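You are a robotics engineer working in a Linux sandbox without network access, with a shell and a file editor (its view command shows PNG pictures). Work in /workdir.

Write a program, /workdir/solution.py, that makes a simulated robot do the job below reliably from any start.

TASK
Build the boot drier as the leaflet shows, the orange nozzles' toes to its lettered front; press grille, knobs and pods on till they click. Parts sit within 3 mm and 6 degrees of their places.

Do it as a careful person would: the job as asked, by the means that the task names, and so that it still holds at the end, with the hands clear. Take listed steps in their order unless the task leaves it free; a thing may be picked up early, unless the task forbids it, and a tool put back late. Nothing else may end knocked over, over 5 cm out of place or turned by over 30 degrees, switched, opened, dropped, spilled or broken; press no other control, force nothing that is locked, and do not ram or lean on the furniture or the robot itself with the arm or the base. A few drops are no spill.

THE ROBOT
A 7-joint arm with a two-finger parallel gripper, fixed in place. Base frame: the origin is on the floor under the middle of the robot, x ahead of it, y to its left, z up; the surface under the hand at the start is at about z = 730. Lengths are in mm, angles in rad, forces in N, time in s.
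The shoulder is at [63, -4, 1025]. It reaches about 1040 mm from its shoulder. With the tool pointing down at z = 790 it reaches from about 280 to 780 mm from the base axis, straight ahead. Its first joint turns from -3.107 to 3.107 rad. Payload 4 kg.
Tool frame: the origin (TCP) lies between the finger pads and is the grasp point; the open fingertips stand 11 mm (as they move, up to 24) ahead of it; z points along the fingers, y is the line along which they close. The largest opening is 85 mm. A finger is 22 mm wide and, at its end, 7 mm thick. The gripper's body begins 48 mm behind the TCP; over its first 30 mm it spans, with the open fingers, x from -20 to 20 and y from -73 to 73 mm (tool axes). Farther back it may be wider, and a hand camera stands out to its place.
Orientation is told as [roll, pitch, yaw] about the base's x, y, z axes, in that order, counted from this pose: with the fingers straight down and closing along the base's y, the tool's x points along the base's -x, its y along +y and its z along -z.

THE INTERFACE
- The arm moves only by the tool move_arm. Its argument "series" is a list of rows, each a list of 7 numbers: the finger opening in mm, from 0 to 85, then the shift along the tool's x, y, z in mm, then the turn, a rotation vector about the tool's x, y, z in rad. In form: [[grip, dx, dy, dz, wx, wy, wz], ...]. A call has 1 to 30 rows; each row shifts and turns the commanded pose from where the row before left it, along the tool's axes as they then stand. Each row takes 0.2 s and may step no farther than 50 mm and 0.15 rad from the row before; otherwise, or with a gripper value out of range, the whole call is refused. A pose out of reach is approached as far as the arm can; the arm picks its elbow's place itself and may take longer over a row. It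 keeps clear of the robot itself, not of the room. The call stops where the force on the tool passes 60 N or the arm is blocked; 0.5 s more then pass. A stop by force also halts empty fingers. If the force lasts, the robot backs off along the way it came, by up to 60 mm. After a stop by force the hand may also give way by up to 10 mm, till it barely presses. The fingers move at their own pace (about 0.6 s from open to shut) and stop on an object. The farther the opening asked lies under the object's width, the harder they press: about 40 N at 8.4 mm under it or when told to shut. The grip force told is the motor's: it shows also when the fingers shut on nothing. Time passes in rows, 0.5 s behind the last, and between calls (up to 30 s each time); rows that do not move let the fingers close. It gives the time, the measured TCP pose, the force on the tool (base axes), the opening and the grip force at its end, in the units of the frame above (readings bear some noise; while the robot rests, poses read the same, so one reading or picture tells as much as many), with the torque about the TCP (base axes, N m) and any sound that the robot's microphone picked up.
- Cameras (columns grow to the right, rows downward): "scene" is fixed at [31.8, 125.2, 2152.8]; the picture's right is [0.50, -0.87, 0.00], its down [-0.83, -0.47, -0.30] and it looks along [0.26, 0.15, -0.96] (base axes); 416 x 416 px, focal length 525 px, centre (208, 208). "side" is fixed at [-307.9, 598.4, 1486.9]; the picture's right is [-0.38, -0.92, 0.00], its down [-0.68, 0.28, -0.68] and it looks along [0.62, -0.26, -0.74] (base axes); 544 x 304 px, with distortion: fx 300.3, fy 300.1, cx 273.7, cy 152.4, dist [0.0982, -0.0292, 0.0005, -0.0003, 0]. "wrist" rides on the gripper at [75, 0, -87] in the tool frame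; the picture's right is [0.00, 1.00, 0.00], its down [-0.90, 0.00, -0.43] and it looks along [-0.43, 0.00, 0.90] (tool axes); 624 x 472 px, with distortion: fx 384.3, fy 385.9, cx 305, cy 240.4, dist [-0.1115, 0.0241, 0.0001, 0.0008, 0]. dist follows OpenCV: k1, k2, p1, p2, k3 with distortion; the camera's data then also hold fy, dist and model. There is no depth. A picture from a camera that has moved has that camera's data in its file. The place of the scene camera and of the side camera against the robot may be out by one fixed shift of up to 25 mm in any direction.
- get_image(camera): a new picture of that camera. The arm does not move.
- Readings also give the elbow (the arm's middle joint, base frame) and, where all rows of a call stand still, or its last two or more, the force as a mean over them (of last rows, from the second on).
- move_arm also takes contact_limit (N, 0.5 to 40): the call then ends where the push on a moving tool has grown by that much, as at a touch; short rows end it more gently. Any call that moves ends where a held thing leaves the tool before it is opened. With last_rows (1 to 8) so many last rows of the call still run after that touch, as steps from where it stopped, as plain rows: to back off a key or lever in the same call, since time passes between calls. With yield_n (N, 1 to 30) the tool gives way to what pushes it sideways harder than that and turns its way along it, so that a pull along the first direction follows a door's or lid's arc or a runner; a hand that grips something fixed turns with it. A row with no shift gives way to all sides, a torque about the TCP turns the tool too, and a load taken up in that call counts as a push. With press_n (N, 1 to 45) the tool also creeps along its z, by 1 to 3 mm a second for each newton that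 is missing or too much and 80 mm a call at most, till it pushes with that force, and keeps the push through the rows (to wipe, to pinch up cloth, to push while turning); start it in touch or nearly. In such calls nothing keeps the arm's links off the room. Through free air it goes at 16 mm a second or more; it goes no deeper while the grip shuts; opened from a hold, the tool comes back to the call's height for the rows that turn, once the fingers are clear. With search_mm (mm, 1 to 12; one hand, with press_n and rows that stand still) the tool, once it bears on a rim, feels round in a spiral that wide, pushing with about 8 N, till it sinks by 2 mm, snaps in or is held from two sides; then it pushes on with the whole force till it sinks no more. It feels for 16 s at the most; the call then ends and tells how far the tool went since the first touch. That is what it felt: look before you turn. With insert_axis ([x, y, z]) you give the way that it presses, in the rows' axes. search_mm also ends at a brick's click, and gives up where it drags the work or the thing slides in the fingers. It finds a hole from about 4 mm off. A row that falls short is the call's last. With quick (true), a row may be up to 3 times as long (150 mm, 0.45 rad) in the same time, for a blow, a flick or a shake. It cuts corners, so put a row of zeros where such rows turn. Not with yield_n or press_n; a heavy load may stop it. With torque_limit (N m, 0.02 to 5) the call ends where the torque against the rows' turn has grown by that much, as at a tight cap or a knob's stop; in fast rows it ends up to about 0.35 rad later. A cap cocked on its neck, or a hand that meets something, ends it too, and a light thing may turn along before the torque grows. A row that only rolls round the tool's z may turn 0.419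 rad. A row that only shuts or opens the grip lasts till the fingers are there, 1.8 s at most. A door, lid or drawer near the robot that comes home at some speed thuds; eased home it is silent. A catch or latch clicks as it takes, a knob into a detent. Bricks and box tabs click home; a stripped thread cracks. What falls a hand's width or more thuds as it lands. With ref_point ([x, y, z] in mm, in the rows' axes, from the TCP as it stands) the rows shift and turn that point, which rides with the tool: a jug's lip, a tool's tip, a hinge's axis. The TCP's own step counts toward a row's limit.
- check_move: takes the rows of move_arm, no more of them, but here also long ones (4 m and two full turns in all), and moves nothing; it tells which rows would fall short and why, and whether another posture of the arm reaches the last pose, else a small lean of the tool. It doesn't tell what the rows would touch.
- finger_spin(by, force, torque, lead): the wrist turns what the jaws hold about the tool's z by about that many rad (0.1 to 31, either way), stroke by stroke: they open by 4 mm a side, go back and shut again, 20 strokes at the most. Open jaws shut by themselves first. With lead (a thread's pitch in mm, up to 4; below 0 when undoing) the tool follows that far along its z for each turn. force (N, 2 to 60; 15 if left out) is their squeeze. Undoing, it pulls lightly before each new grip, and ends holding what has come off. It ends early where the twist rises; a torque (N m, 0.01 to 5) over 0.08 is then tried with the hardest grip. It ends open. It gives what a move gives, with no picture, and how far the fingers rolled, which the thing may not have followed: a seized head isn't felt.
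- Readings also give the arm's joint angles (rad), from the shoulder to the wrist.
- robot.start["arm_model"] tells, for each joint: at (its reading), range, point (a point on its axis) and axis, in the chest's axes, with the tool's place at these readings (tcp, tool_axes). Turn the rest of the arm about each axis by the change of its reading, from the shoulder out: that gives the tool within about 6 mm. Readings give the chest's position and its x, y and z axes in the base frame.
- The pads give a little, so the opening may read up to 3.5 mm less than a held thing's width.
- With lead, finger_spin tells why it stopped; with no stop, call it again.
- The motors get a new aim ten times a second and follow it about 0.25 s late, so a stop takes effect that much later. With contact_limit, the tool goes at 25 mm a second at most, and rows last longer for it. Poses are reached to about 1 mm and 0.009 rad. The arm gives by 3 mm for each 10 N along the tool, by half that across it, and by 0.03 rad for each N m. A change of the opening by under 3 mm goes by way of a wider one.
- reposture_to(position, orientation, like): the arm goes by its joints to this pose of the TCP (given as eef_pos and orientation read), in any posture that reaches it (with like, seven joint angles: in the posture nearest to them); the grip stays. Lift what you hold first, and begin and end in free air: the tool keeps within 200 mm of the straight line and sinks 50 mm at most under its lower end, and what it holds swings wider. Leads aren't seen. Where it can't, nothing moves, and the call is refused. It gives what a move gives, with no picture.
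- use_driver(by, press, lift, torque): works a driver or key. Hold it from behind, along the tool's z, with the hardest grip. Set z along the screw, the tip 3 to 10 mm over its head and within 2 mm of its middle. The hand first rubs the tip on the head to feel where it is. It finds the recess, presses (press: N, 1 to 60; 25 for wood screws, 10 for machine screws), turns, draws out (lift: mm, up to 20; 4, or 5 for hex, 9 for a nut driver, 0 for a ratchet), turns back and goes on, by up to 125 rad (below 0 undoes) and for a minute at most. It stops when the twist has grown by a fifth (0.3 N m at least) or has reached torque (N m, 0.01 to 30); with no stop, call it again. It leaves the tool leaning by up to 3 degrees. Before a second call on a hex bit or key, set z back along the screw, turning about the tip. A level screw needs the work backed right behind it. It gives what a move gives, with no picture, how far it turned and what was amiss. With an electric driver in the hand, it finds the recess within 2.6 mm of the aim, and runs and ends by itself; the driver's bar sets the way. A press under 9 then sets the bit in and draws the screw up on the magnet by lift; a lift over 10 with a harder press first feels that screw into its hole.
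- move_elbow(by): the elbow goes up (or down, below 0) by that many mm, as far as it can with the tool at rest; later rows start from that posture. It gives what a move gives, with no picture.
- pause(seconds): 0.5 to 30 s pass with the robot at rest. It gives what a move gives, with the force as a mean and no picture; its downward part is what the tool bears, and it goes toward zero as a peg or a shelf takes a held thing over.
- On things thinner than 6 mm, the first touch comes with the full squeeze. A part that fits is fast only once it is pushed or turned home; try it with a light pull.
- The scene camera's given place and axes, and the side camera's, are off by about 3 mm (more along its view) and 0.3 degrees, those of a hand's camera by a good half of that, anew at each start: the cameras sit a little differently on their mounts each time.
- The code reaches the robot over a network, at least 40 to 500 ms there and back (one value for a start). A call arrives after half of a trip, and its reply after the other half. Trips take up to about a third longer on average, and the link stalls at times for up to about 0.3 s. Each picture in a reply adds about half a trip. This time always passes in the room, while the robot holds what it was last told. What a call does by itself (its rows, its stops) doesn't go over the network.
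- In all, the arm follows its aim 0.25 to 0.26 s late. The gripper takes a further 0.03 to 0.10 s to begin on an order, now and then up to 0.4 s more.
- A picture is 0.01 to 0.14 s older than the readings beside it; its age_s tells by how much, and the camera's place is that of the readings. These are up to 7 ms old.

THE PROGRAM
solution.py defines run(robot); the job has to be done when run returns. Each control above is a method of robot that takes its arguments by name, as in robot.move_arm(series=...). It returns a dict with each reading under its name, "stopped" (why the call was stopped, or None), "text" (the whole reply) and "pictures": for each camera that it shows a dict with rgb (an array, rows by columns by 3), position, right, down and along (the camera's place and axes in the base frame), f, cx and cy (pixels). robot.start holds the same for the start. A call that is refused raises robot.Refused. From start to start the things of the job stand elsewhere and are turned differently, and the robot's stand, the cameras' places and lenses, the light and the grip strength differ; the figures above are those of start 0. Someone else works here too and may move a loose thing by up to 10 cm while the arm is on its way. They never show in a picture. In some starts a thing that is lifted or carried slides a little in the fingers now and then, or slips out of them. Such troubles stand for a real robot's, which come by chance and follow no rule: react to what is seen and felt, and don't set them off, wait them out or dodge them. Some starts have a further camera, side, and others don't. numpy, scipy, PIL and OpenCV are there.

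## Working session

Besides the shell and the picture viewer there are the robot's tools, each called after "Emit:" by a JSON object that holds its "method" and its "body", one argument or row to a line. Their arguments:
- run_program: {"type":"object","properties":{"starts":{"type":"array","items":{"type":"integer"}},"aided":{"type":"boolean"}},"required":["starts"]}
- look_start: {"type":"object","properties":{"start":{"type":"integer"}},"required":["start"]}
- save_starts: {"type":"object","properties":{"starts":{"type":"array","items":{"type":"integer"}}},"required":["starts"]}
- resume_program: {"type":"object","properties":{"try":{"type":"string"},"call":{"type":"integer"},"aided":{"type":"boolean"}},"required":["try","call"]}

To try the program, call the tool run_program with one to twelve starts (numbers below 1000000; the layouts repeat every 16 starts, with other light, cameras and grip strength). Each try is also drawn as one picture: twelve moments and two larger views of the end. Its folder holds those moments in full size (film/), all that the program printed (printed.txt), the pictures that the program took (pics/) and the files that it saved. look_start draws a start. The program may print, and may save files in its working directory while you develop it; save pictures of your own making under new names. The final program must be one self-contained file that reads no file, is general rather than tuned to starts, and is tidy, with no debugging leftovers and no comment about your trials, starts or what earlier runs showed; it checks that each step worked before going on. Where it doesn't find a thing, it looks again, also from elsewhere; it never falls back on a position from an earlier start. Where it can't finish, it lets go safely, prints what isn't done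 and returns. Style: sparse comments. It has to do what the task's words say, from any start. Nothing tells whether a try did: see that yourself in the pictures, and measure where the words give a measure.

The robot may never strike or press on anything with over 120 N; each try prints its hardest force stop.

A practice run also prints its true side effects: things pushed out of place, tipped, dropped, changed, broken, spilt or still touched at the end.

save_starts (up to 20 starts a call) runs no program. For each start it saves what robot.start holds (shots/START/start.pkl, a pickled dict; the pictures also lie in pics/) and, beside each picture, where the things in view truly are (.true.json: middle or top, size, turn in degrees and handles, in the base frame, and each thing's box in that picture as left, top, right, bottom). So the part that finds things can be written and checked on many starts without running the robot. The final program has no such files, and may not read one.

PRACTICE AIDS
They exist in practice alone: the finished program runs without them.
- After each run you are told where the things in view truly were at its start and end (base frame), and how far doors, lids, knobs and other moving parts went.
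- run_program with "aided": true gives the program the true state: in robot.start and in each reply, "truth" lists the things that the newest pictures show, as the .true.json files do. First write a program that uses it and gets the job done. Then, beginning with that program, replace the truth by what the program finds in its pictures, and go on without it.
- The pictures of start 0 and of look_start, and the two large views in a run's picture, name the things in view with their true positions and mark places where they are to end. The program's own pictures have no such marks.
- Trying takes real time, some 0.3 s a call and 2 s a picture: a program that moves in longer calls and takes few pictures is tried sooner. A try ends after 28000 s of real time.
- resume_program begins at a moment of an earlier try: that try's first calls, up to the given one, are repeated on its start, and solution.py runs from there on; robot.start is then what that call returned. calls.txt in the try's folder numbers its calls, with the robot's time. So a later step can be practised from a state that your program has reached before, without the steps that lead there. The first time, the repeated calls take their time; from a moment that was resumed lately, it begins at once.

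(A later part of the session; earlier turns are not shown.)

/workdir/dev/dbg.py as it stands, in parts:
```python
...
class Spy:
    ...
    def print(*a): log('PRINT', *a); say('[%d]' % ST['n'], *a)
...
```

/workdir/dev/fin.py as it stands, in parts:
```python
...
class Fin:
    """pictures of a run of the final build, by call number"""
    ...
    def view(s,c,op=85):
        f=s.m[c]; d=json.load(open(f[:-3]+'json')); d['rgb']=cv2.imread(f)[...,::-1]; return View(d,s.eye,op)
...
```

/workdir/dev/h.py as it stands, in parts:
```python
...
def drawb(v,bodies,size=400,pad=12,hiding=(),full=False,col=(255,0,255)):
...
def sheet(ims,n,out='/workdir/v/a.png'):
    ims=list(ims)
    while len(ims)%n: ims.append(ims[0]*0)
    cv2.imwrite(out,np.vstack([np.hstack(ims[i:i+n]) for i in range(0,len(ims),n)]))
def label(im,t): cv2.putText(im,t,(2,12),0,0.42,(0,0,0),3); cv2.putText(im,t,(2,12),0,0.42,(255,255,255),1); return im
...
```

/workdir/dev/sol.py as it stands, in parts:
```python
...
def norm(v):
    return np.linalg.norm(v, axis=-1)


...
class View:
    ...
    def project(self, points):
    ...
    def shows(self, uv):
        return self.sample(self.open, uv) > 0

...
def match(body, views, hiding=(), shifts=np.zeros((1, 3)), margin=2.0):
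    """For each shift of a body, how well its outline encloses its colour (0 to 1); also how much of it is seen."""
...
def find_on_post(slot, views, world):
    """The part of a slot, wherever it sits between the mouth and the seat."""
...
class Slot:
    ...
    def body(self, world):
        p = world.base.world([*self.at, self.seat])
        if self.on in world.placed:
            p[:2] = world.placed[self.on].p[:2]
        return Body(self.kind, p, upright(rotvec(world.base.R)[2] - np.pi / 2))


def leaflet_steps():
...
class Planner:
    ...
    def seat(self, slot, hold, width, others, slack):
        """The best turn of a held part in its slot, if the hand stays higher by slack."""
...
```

View /workdir/v/a.png

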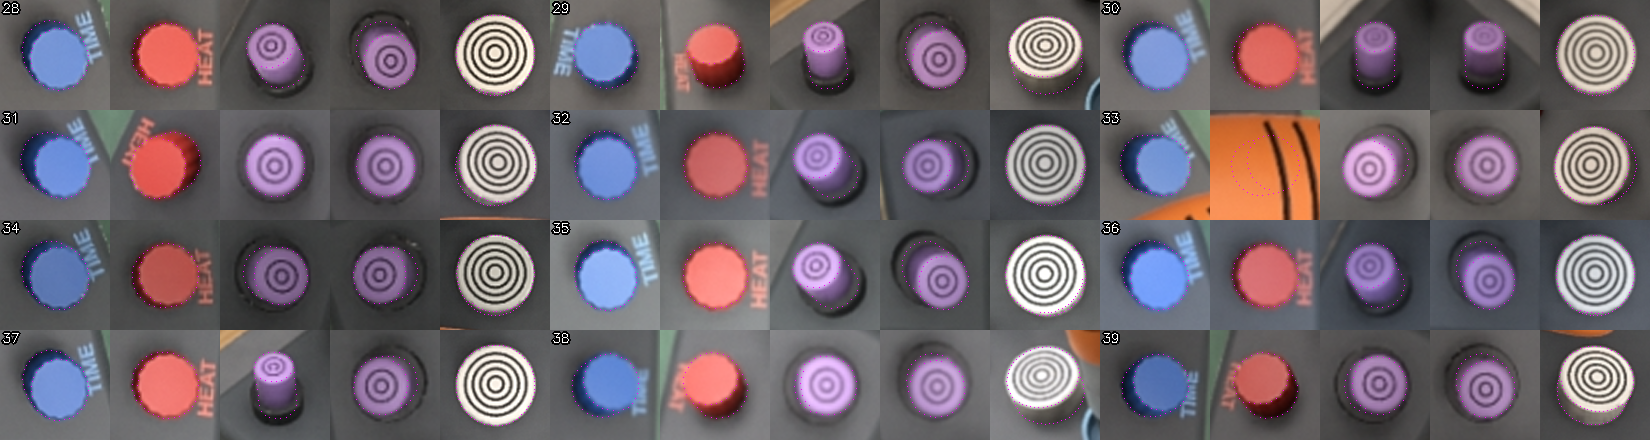

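View /workdir/runs/051_start131/film.png

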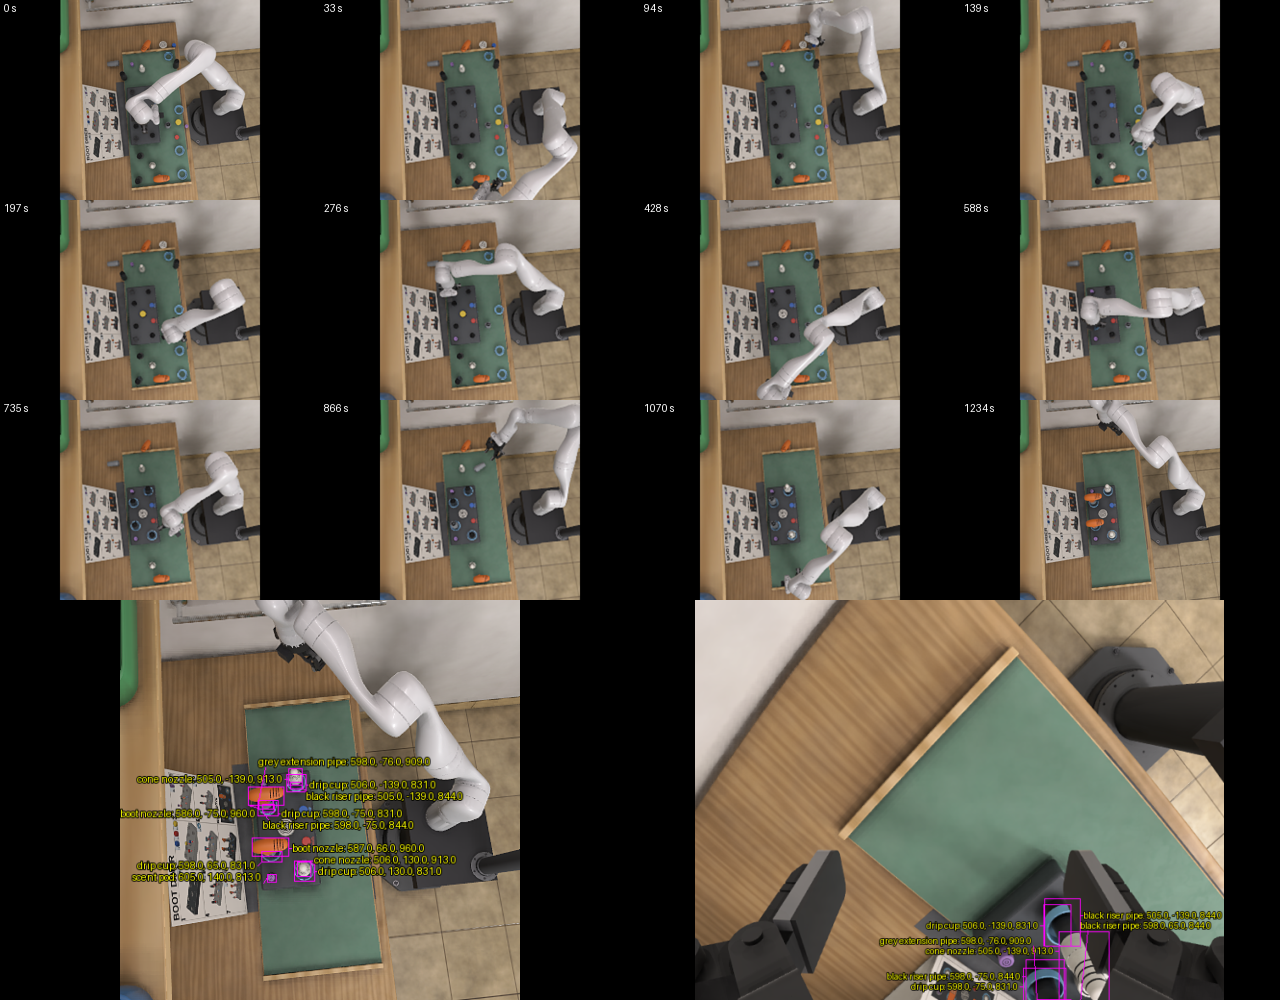

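```bash
cd /workdir/dev; cat fin.py | head -50; cat > redcheck.py <<'EOF'
from fin import *
ims=[]
for run in sys.argv[1:]:
    F=Fin(run); w=F.w; steps=leaflet_steps(); s=steps[1]; seat=s.body(w)
    n=len(F.calls); V=[]
    for c in F.calls[n//4:2*n//3]:
        v=F.view(c)
        if v.shows(v.project(seat.middle)) and norm(v.given-seat.middle)<300:
            sc=match(seat,[v],[])[0][0]
            if sc>0.8: V.append((c,v))
    V=V[::max(1,len(V)//6)][:6]
    p=find_on_post(s,[v for _,v in V],w); d=p.p-seat.p
    print(run,[c for c,_ in V],'xy %.1f z %+.1f score %.2f lean %.1f deg'%(norm(d[:2]),d[2],p.score,np.degrees(p.lean)))
    ims+=[label(drawb(v,[seat],220,10),'%s:%s'%(run[-3:],c)) for c,v in V]
sheet(ims,6)
EOF
python redcheck.py 051_start131 051_start133 050_start117
```

```text
from h import *
class Fin:
    """pictures of a run of the final build, by call number"""
    def __init__(s,run):
        d=f'/workdir/runs/{run}'; gi=[int(l.split()[0]) for l in open(d+'/calls.txt') if 'get_image' in l]
        fs=sorted((f for f in glob.glob(d+'/pics/*.png') if not os.path.basename(f).startswith('000_')),key=lambda f:int(os.path.basename(f).split('_')[0]))
        s.m=dict(zip(gi,fs)); s.eye=Eye(); s.calls=[c for c in gi if 'wrist' in s.m[c]]
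        V=[s.view(c) for c in s.calls[:10]]
        s.eye.felt=np.median(np.vstack([np.log(v.smooth+8)[felt_mask(v.rgb)&(v.open>0)][::20] for v in V]),0)
        tray=find_tray(V); s.V=V; s.w=World(V,tray,calibrate(find_base(V,tray),V))
    def view(s,c,op=85):
        f=s.m[c]; d=json.load(open(f[:-3]+'json')); d['rgb']=cv2.imread(f)[...,::-1]; return View(d,s.eye,op)
    def stock(s): return find_parts(dict(COUNTS),[],s.V,s.w,s.w.tray.p,620)
def fb(b): return '%s p%s lean%.1f yaw%.1f sc%.2f' % (getattr(b.shape, 'name', ''), b.p.round(1), np.degrees(b.lean), np.degrees(np.arctan2(b.R[1, 0], b.R[0, 0])), b.score)
051_start131 [202, 210, 256, 264, 320, 332] xy 0.1 z -0.6 score 1.00 lean 2.4 deg
051_start133 [213, 221, 262, 270, 316, 319] xy 0.4 z -0.6 score 1.00 lean 1.9 deg
050_start117 [237, 245, 260, 268, 306, 309] xy 0.5 z -0.0 score 1.00 lean 2.2 deg
```

View /workdir/v/a.png

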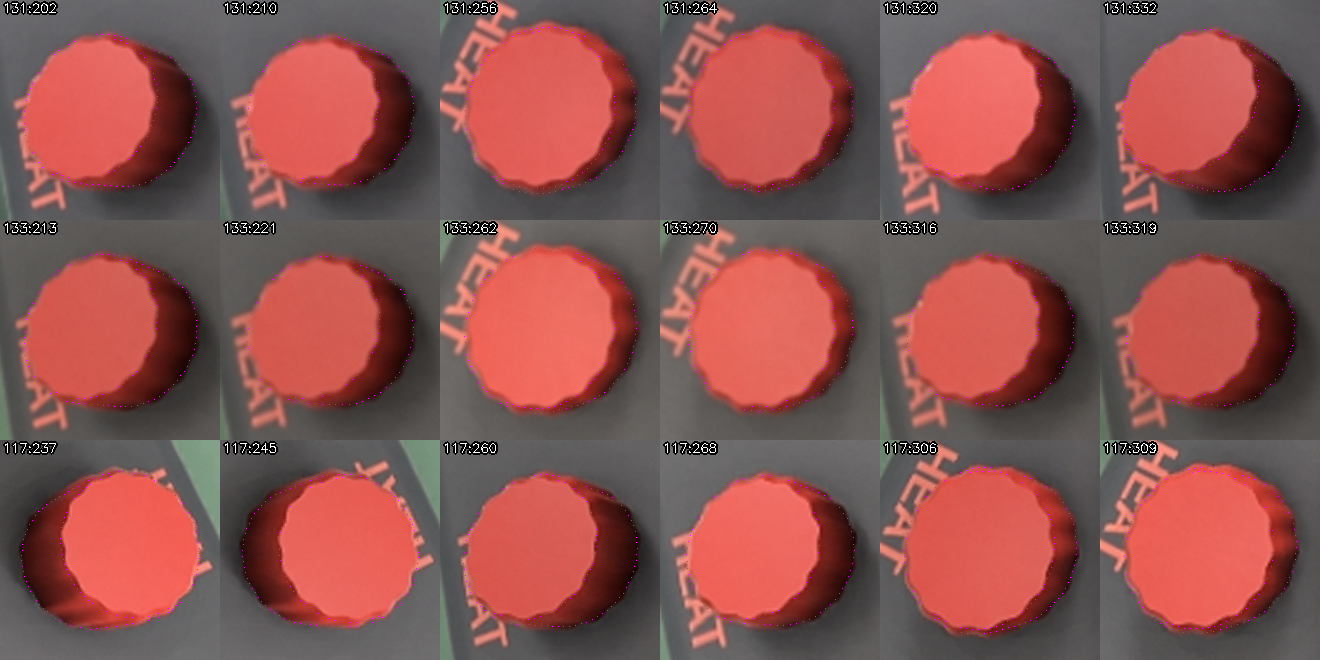

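```bash
cd /workdir; cmp solution.py runs/051_start139/solution.py && cmp solution.py runs/050_start116/solution.py && echo "final file = tested file"; grep -h "" runs/05[01]_*/printed.txt | sed 's/^[^:]*: //' | sort | uniq -c; grep -l "slipped" runs/05[01]_*/printed.txt | wc -l; grep -lE "missed|not where|been moved" runs/05[01]_*/printed.txt | wc -l
```

```text
final file = tested file
     24 The boot drier is built.
      2 it is on, but some other part has been moved
      8 it slipped out of the fingers
      1 stopped in row 1: the held thing left the tool; the commanded pose is now the measured one
      1 the boot is not where it was
      3 the extension is not where it was
      1 the fingers missed the cup
      1 the fingers missed the extension
      1 the fingers missed the filter
7
9
```

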